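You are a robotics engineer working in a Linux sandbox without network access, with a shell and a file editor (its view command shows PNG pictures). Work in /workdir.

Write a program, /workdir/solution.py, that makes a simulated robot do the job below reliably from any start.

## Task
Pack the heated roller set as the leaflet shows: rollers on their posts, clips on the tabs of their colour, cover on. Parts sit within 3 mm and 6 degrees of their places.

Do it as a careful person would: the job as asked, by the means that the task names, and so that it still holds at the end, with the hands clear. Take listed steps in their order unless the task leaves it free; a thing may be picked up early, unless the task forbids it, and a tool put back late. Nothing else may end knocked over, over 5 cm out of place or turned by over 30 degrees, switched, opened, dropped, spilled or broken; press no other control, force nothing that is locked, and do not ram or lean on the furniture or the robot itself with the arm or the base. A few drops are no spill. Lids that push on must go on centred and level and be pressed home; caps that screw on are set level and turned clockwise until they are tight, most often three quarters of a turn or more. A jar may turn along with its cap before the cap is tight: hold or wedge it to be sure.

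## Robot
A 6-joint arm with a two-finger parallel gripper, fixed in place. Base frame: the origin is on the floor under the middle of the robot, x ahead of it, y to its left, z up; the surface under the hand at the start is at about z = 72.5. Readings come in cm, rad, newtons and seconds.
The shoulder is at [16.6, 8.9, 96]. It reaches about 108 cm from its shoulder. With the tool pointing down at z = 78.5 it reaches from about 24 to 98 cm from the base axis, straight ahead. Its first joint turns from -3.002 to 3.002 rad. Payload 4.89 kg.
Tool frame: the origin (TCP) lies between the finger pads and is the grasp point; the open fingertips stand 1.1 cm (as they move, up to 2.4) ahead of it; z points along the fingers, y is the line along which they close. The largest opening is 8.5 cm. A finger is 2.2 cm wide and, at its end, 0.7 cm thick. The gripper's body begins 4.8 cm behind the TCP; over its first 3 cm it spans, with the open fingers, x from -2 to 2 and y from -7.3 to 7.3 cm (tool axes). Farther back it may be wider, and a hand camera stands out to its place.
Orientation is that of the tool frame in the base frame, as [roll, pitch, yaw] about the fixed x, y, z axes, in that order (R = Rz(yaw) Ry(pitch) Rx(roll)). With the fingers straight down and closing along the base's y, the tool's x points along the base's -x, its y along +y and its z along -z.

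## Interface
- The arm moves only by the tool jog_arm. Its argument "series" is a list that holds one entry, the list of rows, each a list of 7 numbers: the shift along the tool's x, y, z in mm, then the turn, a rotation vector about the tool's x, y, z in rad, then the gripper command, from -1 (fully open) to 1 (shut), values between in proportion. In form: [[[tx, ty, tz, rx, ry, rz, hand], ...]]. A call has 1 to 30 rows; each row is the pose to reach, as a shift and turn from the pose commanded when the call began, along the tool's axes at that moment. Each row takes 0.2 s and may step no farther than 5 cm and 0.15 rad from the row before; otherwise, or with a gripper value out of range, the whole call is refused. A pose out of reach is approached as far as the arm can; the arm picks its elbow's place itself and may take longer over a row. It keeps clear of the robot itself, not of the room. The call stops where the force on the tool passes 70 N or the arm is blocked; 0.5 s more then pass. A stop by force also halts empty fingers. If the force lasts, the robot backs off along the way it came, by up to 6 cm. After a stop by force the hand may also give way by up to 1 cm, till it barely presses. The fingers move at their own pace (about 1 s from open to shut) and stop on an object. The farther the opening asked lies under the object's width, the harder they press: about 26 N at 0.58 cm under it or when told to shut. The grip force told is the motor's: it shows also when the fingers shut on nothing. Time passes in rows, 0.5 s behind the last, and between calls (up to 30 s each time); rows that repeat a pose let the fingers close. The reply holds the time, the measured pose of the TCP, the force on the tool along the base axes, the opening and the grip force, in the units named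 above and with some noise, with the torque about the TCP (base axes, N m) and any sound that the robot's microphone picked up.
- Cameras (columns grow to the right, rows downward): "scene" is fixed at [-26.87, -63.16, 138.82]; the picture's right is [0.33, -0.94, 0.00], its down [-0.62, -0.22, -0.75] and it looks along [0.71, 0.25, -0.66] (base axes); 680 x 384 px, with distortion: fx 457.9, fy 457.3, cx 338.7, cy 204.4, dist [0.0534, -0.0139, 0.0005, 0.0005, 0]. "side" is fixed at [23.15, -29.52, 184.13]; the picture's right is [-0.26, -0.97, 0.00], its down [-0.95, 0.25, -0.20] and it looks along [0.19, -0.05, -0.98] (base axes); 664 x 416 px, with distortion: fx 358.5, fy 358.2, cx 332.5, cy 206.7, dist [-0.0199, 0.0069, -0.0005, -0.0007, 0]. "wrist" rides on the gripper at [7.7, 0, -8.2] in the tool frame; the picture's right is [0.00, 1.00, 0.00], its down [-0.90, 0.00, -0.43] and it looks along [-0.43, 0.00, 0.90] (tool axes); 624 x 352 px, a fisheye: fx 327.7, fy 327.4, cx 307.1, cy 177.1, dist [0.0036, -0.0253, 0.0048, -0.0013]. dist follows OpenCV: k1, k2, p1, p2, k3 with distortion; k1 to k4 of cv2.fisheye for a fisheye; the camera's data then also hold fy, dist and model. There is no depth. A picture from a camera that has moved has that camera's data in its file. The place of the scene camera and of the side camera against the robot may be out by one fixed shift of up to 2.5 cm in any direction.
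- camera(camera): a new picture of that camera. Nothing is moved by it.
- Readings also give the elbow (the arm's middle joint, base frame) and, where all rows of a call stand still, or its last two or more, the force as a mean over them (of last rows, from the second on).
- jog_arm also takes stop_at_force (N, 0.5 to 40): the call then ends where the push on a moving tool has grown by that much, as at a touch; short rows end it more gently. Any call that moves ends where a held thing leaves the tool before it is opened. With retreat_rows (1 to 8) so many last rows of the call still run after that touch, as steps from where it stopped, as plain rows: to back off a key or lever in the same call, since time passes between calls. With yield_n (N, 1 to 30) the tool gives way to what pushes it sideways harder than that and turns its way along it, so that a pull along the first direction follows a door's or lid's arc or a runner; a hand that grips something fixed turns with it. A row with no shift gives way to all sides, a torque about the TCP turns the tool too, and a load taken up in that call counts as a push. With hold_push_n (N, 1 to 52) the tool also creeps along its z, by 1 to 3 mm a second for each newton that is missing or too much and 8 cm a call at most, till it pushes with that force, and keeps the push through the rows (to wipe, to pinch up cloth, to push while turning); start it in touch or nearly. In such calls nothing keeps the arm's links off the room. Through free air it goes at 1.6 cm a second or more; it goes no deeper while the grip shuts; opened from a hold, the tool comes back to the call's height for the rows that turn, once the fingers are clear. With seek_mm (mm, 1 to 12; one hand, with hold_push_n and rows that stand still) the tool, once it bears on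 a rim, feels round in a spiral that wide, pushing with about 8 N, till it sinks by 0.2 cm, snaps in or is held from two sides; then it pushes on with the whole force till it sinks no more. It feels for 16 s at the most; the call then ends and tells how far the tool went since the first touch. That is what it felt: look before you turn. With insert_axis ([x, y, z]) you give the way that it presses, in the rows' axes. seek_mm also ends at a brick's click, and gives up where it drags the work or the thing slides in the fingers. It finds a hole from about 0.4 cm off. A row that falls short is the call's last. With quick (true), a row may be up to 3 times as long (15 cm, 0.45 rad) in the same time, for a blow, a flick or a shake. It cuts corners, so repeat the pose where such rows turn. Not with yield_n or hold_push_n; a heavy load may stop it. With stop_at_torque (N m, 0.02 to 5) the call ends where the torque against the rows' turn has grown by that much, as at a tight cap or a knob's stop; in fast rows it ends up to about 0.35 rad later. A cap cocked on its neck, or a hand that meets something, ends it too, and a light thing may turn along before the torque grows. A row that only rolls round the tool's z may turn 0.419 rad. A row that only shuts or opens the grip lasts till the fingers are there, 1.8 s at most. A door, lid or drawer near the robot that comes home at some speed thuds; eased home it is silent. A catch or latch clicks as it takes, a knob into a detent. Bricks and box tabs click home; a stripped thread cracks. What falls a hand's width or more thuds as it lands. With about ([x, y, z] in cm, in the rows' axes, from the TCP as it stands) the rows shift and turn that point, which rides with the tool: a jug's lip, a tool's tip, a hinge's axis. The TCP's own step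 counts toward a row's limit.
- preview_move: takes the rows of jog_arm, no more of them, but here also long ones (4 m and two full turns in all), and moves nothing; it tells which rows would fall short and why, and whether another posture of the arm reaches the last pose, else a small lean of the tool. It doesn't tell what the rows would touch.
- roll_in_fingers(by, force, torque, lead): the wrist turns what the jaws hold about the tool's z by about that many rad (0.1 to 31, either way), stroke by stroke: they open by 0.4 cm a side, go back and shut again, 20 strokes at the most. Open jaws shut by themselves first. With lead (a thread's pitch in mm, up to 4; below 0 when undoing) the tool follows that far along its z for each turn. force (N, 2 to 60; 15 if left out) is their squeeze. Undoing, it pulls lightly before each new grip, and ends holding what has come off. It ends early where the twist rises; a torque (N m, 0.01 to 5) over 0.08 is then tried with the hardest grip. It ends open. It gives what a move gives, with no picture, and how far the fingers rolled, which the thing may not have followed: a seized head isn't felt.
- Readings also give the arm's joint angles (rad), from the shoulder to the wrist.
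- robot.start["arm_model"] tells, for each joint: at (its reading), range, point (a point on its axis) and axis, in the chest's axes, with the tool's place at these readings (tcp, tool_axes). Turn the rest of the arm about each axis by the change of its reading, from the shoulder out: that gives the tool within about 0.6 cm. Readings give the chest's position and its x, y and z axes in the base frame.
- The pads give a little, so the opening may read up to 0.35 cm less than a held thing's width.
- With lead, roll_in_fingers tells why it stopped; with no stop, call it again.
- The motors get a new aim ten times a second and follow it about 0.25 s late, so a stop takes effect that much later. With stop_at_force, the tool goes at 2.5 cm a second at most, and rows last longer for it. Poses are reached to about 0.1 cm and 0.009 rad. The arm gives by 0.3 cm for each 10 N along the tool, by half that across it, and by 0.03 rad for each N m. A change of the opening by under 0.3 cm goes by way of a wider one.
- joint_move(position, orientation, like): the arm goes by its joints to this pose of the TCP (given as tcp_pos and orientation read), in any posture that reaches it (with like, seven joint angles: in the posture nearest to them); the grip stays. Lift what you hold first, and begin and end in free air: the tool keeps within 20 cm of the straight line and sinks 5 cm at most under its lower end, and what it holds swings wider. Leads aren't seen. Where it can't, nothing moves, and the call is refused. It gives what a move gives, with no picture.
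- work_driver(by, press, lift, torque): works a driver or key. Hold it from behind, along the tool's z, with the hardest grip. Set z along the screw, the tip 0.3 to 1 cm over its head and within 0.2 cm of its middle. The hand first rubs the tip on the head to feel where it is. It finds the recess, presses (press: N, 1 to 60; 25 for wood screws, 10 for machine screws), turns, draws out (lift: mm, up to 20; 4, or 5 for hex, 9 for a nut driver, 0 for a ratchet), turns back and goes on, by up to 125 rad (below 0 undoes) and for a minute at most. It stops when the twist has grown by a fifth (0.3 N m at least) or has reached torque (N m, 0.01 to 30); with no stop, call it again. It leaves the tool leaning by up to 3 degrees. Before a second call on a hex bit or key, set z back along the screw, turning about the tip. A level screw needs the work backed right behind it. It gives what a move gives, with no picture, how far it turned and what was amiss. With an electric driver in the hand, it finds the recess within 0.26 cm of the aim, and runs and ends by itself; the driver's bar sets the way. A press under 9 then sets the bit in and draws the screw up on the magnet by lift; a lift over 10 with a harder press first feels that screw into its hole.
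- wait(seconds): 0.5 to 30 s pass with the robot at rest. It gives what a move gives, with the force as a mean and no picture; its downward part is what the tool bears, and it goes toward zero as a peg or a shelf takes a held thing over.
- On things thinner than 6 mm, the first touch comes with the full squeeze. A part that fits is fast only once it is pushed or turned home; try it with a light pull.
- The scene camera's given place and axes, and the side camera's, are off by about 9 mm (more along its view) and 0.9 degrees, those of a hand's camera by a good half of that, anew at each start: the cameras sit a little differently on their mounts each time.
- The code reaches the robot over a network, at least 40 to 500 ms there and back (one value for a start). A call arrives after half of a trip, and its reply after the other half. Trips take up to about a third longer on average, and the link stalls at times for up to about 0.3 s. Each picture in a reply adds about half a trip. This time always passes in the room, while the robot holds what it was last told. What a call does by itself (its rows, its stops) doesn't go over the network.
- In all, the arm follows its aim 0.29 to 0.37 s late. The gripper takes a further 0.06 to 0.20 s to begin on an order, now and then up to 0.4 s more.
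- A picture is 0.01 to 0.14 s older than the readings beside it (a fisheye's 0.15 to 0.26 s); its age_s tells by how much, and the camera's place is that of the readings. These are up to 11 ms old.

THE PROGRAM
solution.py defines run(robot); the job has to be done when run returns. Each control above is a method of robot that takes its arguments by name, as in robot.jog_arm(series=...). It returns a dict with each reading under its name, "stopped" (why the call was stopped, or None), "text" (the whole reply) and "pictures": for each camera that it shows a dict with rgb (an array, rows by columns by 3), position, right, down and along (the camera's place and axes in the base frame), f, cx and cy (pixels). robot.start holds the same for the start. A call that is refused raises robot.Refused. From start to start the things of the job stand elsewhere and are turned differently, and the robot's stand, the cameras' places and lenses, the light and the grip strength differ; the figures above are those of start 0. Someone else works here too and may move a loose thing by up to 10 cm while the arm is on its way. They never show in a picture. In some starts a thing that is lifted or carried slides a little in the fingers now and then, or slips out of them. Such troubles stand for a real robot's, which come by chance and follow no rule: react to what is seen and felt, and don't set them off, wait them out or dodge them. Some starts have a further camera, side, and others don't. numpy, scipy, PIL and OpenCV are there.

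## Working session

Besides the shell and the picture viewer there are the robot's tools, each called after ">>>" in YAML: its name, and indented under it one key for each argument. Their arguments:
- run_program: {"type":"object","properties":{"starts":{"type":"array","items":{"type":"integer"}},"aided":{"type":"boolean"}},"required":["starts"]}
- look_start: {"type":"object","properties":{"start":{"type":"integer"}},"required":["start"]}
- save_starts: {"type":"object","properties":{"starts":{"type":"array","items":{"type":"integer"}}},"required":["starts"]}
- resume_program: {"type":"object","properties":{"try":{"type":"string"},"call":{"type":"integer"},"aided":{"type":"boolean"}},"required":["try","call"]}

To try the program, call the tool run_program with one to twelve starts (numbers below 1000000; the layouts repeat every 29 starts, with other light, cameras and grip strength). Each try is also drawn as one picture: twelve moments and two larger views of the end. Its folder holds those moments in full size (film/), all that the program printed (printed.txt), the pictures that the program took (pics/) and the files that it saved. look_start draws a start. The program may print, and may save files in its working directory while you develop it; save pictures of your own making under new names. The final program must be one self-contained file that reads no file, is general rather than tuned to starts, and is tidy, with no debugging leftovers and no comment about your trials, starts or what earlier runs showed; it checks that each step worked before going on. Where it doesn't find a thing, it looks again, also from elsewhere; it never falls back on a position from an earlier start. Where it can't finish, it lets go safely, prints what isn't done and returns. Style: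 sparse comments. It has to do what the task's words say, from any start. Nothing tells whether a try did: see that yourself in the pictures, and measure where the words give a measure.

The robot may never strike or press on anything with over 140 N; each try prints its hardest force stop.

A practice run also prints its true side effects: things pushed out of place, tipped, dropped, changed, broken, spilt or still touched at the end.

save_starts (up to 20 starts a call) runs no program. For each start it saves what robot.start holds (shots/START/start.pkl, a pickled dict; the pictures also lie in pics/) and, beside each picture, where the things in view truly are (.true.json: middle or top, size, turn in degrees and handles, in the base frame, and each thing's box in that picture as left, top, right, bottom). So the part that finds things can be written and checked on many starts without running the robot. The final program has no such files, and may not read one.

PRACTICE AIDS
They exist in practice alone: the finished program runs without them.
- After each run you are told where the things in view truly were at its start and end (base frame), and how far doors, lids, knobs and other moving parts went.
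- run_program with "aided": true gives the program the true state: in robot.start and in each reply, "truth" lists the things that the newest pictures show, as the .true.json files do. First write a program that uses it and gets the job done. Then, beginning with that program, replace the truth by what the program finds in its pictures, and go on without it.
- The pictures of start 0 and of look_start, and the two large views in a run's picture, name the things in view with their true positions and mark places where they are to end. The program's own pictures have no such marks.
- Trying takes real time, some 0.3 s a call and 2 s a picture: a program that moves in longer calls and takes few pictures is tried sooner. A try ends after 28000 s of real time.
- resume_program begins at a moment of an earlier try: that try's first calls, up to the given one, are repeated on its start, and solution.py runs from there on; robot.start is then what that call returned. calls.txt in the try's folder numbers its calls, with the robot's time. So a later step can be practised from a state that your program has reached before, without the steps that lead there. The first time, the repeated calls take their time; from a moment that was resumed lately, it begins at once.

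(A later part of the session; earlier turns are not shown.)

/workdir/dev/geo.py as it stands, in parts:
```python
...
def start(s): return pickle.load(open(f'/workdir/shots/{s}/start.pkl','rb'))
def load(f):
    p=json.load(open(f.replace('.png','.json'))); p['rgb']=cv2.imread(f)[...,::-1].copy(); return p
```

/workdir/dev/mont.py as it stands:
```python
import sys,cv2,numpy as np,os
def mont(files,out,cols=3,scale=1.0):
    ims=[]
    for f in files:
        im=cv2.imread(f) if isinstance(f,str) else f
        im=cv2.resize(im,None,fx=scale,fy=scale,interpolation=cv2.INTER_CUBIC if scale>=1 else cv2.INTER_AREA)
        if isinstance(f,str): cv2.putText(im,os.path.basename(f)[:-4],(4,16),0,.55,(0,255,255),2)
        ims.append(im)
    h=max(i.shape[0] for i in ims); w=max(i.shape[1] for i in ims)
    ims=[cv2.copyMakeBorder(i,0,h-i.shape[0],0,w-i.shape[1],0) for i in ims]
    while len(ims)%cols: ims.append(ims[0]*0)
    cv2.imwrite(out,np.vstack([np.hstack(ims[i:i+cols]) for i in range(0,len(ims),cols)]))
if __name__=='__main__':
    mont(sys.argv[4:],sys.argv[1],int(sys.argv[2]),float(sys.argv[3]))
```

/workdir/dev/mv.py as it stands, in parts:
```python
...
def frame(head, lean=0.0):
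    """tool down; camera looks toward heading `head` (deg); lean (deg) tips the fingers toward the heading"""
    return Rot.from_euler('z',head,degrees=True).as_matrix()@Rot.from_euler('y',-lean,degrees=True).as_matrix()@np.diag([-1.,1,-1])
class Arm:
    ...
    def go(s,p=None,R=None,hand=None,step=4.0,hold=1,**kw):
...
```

View /workdir/view/a.png

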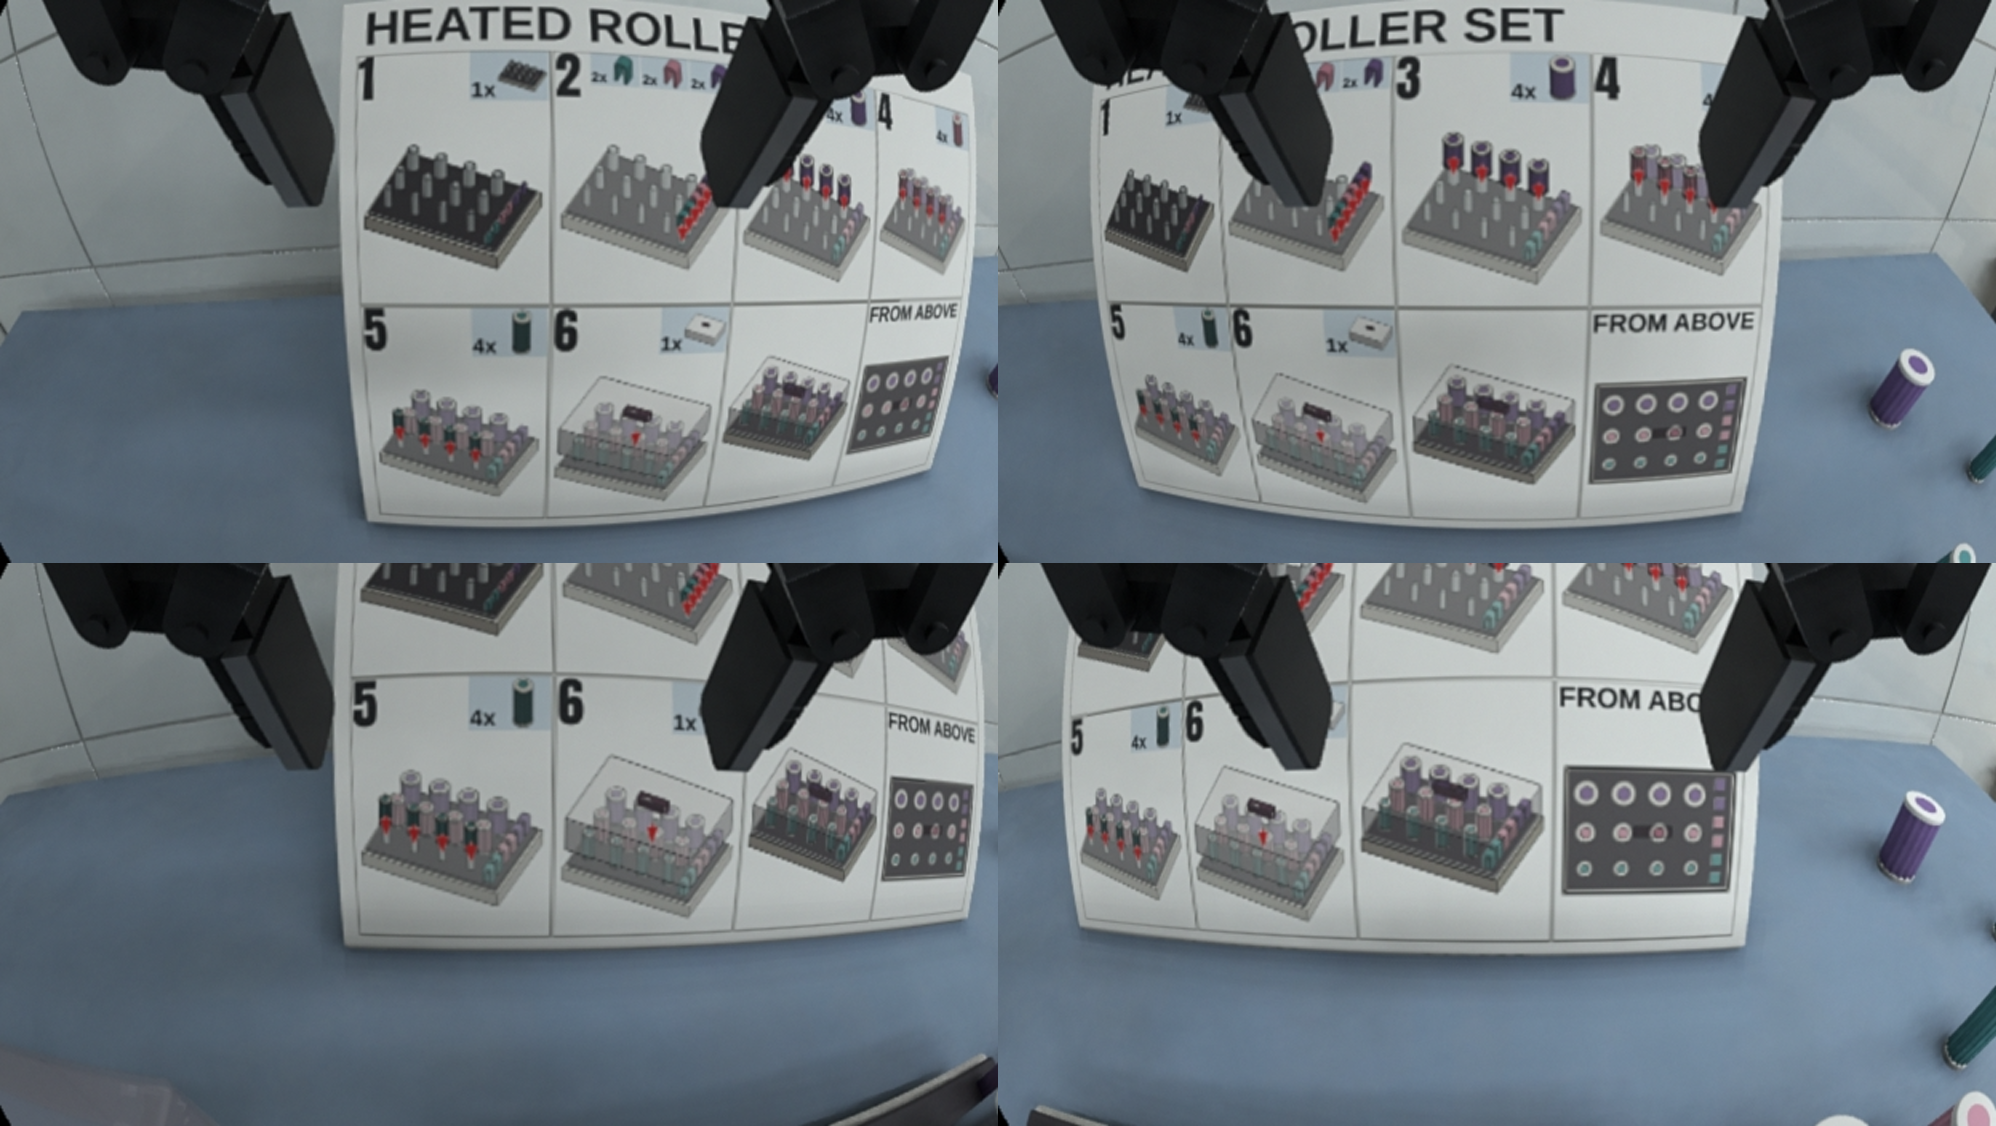

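View /workdir/view/b.png

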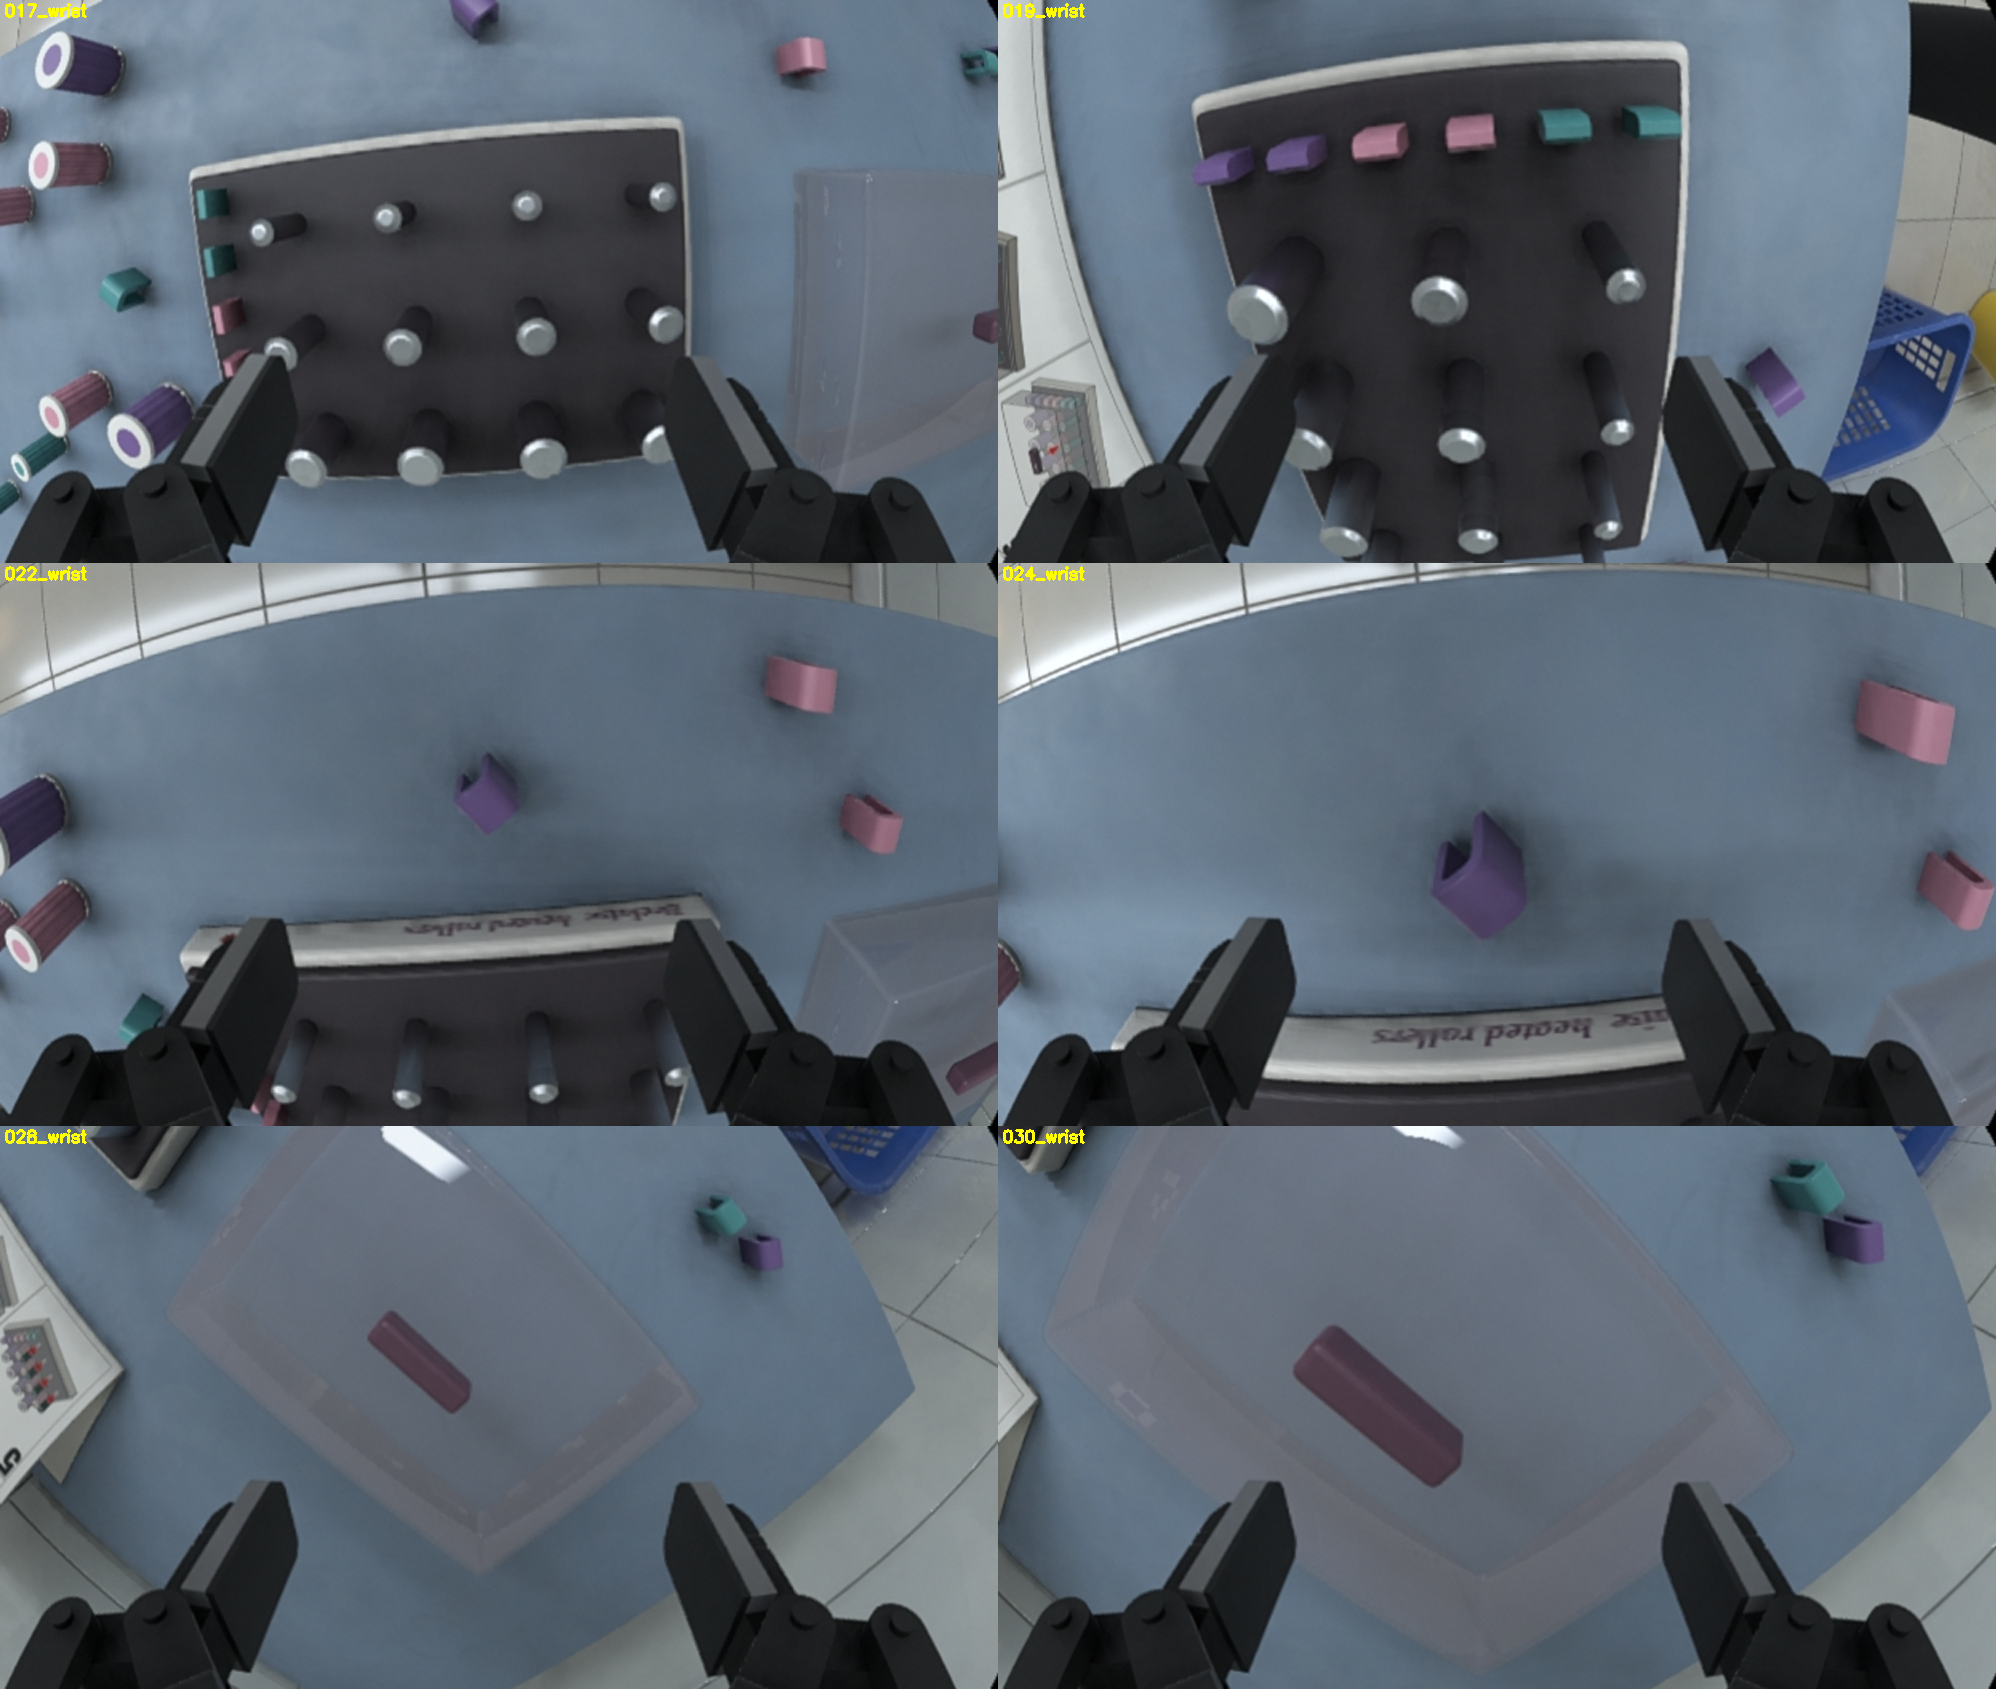

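```bash
cd /workdir; cat > dev/kin.py <<'EOF'
import numpy as np
from scipy.spatial.transform import Rotation as Rot
class Kin:
    def __init__(s,start):
        m=start['arm_model']; k=[i for i,a in enumerate(m['axis']) if np.linalg.norm(a)>.5]
        s.k=k; s.at=np.array(m['at'])[k]; s.lim=np.array(m['range'])[k]
        s.pt=np.array(m['point'])[k]+start['chest position']; s.ax=np.array(m['axis'])[k]
        s.ax/=np.linalg.norm(s.ax,axis=1,keepdims=True)
        s.p0=np.array(m['tcp'])+start['chest position']; s.R0=np.array(m['tool_axes']).T
    def fk(s,q):
        R=np.eye(3); t=np.zeros(3); P=[];A=[]
        for a,p,Q in zip(s.ax,s.pt,Rot.from_rotvec(s.ax*(q-s.at)[:,None]).as_matrix()):
            P.append(R@p+t); A.append(R@a); t=t+R@(p-Q@p); R=R@Q
        return R@s.p0+t,R@s.R0,np.array(P),np.array(A)
    def ik(s,p,R,q):
        q=np.array(q,float)
        for i in range(60):
            p1,R1,P,A=s.fk(q)
            e=np.r_[p-p1,30*Rot.from_matrix(R@R1.T).as_rotvec()]
            if np.linalg.norm(e)<.02: return q
            J=np.r_[np.cross(A,p1-P).T,30*A.T]
            dq=np.linalg.solve(J.T@J+.5*np.eye(6),J.T@e)
            q=q+dq*min(1,.4/np.abs(dq).max()); q[:5]=np.clip(q[:5],s.lim[:5,0],s.lim[:5,1])
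        return None
EOF
python3 - <<'EOF'
import sys; sys.path.insert(0,'/workdir/dev')
from geo import *; from kin import *; from mv import frame
for s in range(29):
    d=start(s); K=Kin(d)
    t=json.load(open(f'/workdir/shots/{s}/pics/000_side.true.json'))
    out=[]
    for th in t['things']:
        p=np.array(th['centre']); p[2]=th['foot_top_z'][1]
        r=np.hypot(p[0]-6,p[1])
        if r>88:
            az=np.degrees(np.arctan2(p[1],p[0]-6)-np.arcsin(13.4/r))
            for lean in range(0,70,5):
                q=K.ik(p,frame(az,lean),K.at)
                if q is not None and q[2]>.25: break
            out.append((th['name'][:3],round(r,1),lean))
    print(s,out, np.round(np.array(d['arm_model']['point'])[0],2))
EOF
cat > solution.py <<'EOF'
import sys, os, time, pickle
sys.path.insert(0,'/workdir/dev')
from mv import *
def run(robot):
    a=Arm(robot); log=[]
    def look(tag):
        r=robot.camera(camera='wrist'); log.append(dict(tag=tag,p=a.p,R=a.R,pic=r['pictures']['wrist'],w=a.last['gripper_width']))
        pickle.dump(log,open('log.pkl','wb'))
    def view(tag,c,head,lean,dist):
        R=frame(head,lean); cam=np.array(c)-dist*R@np.array([-.43,0,.903])
        a.go(cam-R@np.array([7.7,0,-8.2]),R,hold=2); look(tag)
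    H=-47
    B=[56.5,-31.5,76]
    for h,l,d in [(0,-25,45),(0,-25,28),(0,0,28),(-45,-10,28),(-90,-25,30),(-90,0,28),(-135,-25,35),(45,-10,28),(90,-25,30),(90,0,28),(135,-25,35),(90,25,33),(0,25,33),(-90,25,33)]:
        view('base',B,H+h,l,d)
    a.go([50,-35,100],frame(H))
    T=[48.5,-40,77]
    for h,l,d in [(90,0,22),(90,20,22),(0,20,24),(0,0,22)]: view('tabs',T,H+h,l,d)
    a.go([48,-25,98],frame(H))
    C=[46.4,-20.7,74.2]
    for h,l,d in [(-9,0,18),(-9,25,20),(-54,25,20),(-99,25,20),(-99,0,20),(-99,-25,18)]: view('clip',C,h,l,d)
    a.go([40,-28,98],frame(H))
    C=[27.3,-37.2,75.5]
    for h,l,d in [(-40,0,20),(-40,25,20)]: view('roller',C,h,l,d)
    a.go([60,-15,105],frame(0))
    C=[82,-8,80]
    for h,l,d in [(-47,-15,36),(-47,0,25),(-47,25,30),(43,0,25),(43,25,30),(0,0,32)]: view('cover',C,h,l,d)
    a.go([50,-30,100],frame(H))
    for hand in (-.5,0,.3,.55,1):
        a.go(hand=hand,hold=6); look('grip')
    t=np.array([50,-30,100.])
    for i in range(4): a.go(t,frame(H),hold=2); print(a.last['orientation'])
    for i in range(4): a.go(t-[0,0,1+i],frame(H),hold=2); print(a.last['orientation'])
    print(robot.wait(seconds=1)['text']); print(robot.wait(seconds=1)['text'])
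EOF
```

```text
0 [('lar', np.float64(89.1), 0)] [6. 0. 0.]
1 [('lar', np.float64(90.1), 0)] [6. 0. 0.]
2 [('lar', np.float64(88.3), 0), ('sma', np.float64(88.5), 0), ('rol', np.float64(89.5), 0)] [6. 0. 0.]
3 [('med', np.float64(92.1), 5), ('sma', np.float64(90.9), 0)] [6. 0. 0.]
4 [] [6. 0. 0.]
5 [] [6. 0. 0.]
6 [('lar', np.float64(91.9), 5), ('lar', np.float64(100.8), 25), ('sma', np.float64(90.4), 0)] [6. 0. 0.]
7 [] [6. 0. 0.]
8 [] [6. 0. 0.]
9 [('lar', np.float64(92.4), 5)] [6. 0. 0.]
10 [('lar', np.float64(89.6), 0)] [6. 0. 0.]
11 [] [6. 0. 0.]
12 [('med', np.float64(90.5), 0)] [6. 0. 0.]
13 [] [6. 0. 0.]
14 [] [6. 0. 0.]
15 [] [6. 0. 0.]
16 [('med', np.float64(94.0), 10)] [6. 0. 0.]
17 [] [6. 0. 0.]
18 [('med', np.float64(92.9), 5), ('sma', np.float64(100.9), 25)] [6. 0. 0.]
19 [('rol', np.float64(93.0), 5)] [6. 0. 0.]
20 [('lar', np.float64(103.3), 35), ('lar', np.float64(97.5), 15), ('sma', np.float64(92.6), 5), ('sma', np.float64(90.5), 0)] [6. 0. 0.]
21 [] [6. 0. 0.]
22 [('med', np.float64(88.6), 0), ('sma', np.float64(96.3), 15)] [6. 0. 0.]
23 [('sma', np.float64(95.8), 10)] [6. 0. 0.]
24 [] [6. 0. 0.]
25 [('lar', np.float64(95.0), 10), ('lar', np.float64(90.3), 0)] [6. 0. 0.]
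26 [] [6. 0. 0.]
27 [('sma', np.float64(101.2), 25)] [6. 0. 0.]
28 [('sma', np.float64(95.9), 10)] [6. 0. 0.]
```

>>> run_program:
  starts: [0]

```text
start 0: the program ran to its end; ended at 151 s after 89 calls; force stops 0; side effects: none; picture: runs/004_start0/film.png
truly, at the start (base frame, cm): large roller middle [22.4, -60.5, 75.5], turned -60.0 degrees; large roller middle [45.6, -52.3, 75.5], turned 178.0 degrees; large roller middle [44.7, -80.3, 75.5], turned -26.0 degrees; large roller middle [27.3, -37.2, 75.5], turned 54.0 degrees; medium roller middle [18.0, -47.2, 75.5], turned -87.0 degrees; medium roller middle [39.5, -56.5, 75.5], turned -168.0 degrees; medium roller middle [31.0, -42.5, 75.5], turned -32.0 degrees; medium roller middle [25.3, -50.0, 75.5], turned 78.0 degrees; small roller middle [37.6, -65.3, 75.5], turned -168.0 degrees; small roller middle [33.4, -79.0, 75.5], turned 20.0 degrees; small roller middle [8.2, -54.6, 75.5], turned -2.0 degrees; small roller middle [12.9, -50.4, 75.5], turned -150.0 degrees; roller clip middle [46.4, -20.7, 74.2], turned 81.0 degrees; roller clip middle [76.4, 10.0, 74.2], turned 106.0 degrees; roller clip middle [53.2, -8.2, 74.2], turned -139.0 degrees; roller clip middle [61.8, -9.1, 74.2], turned 42.0 degrees
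truly, at the end (base frame, cm): large roller middle [22.4, -60.5, 75.5], turned -60.0 degrees; large roller middle [45.6, -52.3, 75.5], turned 178.0 degrees; large roller middle [44.7, -80.3, 75.5], turned -26.0 degrees; large roller middle [27.3, -37.2, 75.5], turned 54.0 degrees; medium roller middle [18.0, -47.2, 75.5], turned -87.0 degrees; medium roller middle [39.5, -56.5, 75.5], turned -168.0 degrees; medium roller middle [31.0, -42.5, 75.5], turned -32.0 degrees; medium roller middle [25.3, -50.0, 75.5], turned 78.0 degrees; small roller middle [37.6, -65.3, 75.5], turned -168.0 degrees; small roller middle [33.4, -79.0, 75.5], turned 20.0 degrees; small roller middle [8.2, -54.6, 75.5], turned -2.0 degrees; small roller middle [12.9, -50.4, 75.5], turned -150.0 degrees; roller clip middle [46.4, -20.7, 74.2], turned 81.0 degrees; roller clip middle [76.4, 10.0, 74.2], turned 106.0 degrees; roller clip middle [53.2, -8.2, 74.2], turned -139.0 degrees; roller clip middle [61.8, -9.1, 74.2], turned 42.0 degrees
 [] t 111.4 real 1.3 F [-0.2, 1.2, -0.9] w 8.52
go [ 75.94  -8.   100.7 ] -> [ 75.99  -7.88 100.8 ] None [] t 114.7 real 1.6 F [0.2, -0.2, -0.5] w 8.52
go [ 50. -30. 100.] -> [ 50.09 -30.15  99.91] None [] t 118.2 real 1.6 F [0.1, -0.5, 0.3] w 8.52
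go [ 50.09 -30.15  99.91] -> [ 50.12 -30.13  99.91] None [] t 121.0 real 1.4 F [-0.3, 0.6, -0.2] w 6.42
go [ 50.12 -30.13  99.91] -> [ 50.12 -30.13  99.91] None [] t 124.3 real 1.4 F [0.8, 0.7, 1.1] w 4.25
go [ 50.12 -30.13  99.91] -> [ 50.12 -30.13  99.92] None [] t 127.6 real 1.2 F [-0.4, 0.0, -0.7] w 2.97
go [ 50.12 -30.13  99.92] -> [ 50.12 -30.13  99.91] None [] t 130.8 real 1.3 F [-0.2, -0.1, -0.3] w 1.94
go [ 50.12 -30.13  99.91] -> [ 50.12 -30.13  99.91] None [] t 134.1 real 1.6 F [0.3, -0.2, 0.2] w 0.0
go [ 50. -30. 100.] -> [ 50.01 -30.08 100.03] None [] t 136.2 real 0.9 F [-0.1, -0.1, 0.7] w 0.0
[-3.14, -0.004, 2.319]
go [ 50. -30. 100.] -> [ 49.96 -29.97 100.06] None [] t 137.7 real 1.3 F [0.5, 0.7, 0.3] w 0.0
[3.138, 0.009, 2.328]
go [ 50. -30. 100.] -> [ 49.98 -29.99 100.03] None [] t 139.2 real 0.9 F [0.4, 0.0, 0.1] w 0.0
[-3.14, -0.003, 2.32]
go [ 50. -30. 100.] -> [ 50.04 -29.97  99.93] None [] t 140.8 real 0.8 F [-0.6, -0.1, -0.2] w 0.0
[-3.14, -0.003, 2.32]
go [ 50. -30.  99.] -> [ 50.05 -29.95  99.01] None [] t 142.4 real 0.8 F [-0.4, -0.2, 0.1] w 0.0
[3.14, 0.004, 2.32]
go [ 50. -30.  98.] -> [ 49.91 -30.03  98.05] None [] t 143.9 real 1.0 F [-0.4, 0.1, 0.4] w 0.0
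[3.14, 0.004, 2.32]
go [ 50. -30.  97.] -> [ 50.03 -30.01  96.96] None [] t 145.4 real 1.6 F [0.6, -0.2, -0.1] w 0.0
[-3.14, -0.007, 2.32]
go [ 50. -30.  96.] -> [ 50.02 -30.    95.95] None [] t 147.0 real 1.0 F [1.3, 0.0, -0.5] w 0.0
[3.14, 0.005, 2.328]
time_s: 148.8
tcp_pos: [50.02, -30.0, 95.95]
orientation: [3.14, 0.005, 2.328]
contact_force: [-0.6, 0.8, 0.3]
mean force: [-0.09, 0.0, -0.09]
moment: [0.0, 0.0, 0.01]
gripper_width: 0.0
grasp_force: 20.1
joint angles: [-0.853, 0.154, 0.0, 1.89, 2.049, 1.569, -0.042]
elbow: [10.8, -4.38, 137.71]
chest position: [0.0, 0.0, 95.99]
chest axes: [[1.0, 0.0, 0.0], [0.0, 1.0, 0.0], [0.0, 0.0, 1.0]]
time_s: 150.7
tcp_pos: [50.02, -30.0, 95.95]
orientation: [3.14, 0.005, 2.328]
contact_force: [0.3, -0.1, 0.4]
mean force: [-0.09, 0.04, 0.05]
moment: [0.03, 0.0, 0.05]
gripper_width: 0.0
grasp_force: 18.9
joint angles: [-0.853, 0.154, 0.0, 1.89, 2.049, 1.569, -0.042]
elbow: [10.8, -4.38, 137.71]
chest position: [0.0, 0.0, 95.99]
chest axes: [[1.0, 0.0, 0.0], [0.0, 1.0, 0.0], [0.0, 0.0, 1.0]]
```

```bash
cd /workdir; python3 - <<'EOF'
import sys; sys.path.insert(0,'/workdir/dev')
from mont import *; import pickle
L=pickle.load(open('runs/004_start0/log.pkl','rb'))
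def im(i):
    x=L[i]['pic']['rgb'][...,::-1].copy(); cv2.putText(x,str(i),(4,16),0,.55,(0,255,255),2); return x
mont([im(i) for i in range(18)],'view/a.png',3,1)
mont([im(i) for i in range(18,len(L))],'view/b.png',3,1)
for l in L[::4]:
    p=l['pic']; print((l['R'].T@(p['position']-l['p'])).round(3), (l['R'].T@np.array([p['right'],p['down'],p['along']]).T).T.round(4).tolist())
EOF
```

```text
[ 7.551  0.018 -8.044] [[0.0004, 1.0, 0.0008], [-0.9022, 0.0007, -0.4313], [-0.4314, -0.0004, 0.9022]]
[ 7.645  0.076 -8.022] [[0.0004, 1.0, -0.0012], [-0.9027, -0.0001, -0.4301], [-0.4301, 0.0013, 0.9028]]
[ 7.631 -0.091 -8.025] [[0.0003, 0.9999, 0.0015], [-0.903, 0.0009, -0.4296], [-0.4296, -0.0013, 0.903]]
[ 7.662 -0.008 -7.971] [[0.0015, 1.0, -0.0002], [-0.9024, 0.0013, -0.4307], [-0.4307, 0.0009, 0.9024]]
[ 7.665 -0.029 -7.982] [[0.0013, 1.0, -0.0001], [-0.9024, 0.0012, -0.4309], [-0.4308, 0.0008, 0.9024]]
[ 7.688  0.032 -7.984] [[0.0007, 1.0, 0.0011], [-0.9018, 0.0011, -0.4322], [-0.4322, -0.0006, 0.9018]]
[ 7.588 -0.024 -8.015] [[0.0007, 1.0, -0.0005], [-0.9024, 0.0004, -0.431], [-0.431, 0.0006, 0.9024]]
[ 7.665  0.011 -7.986] [[0.0002, 1.0001, 0.0015], [-0.9028, 0.0008, -0.4301], [-0.4302, -0.0013, 0.9027]]
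[ 7.576e+00  4.000e-03 -8.020e+00] [[0.0013, 1.0, 0.0005], [-0.9021, 0.0014, -0.4316], [-0.4315, 0.0002, 0.9021]]
[ 7.576e+00  4.000e-03 -8.020e+00] [[0.0013, 1.0, 0.0005], [-0.9021, 0.0014, -0.4316], [-0.4315, 0.0002, 0.9021]]
```

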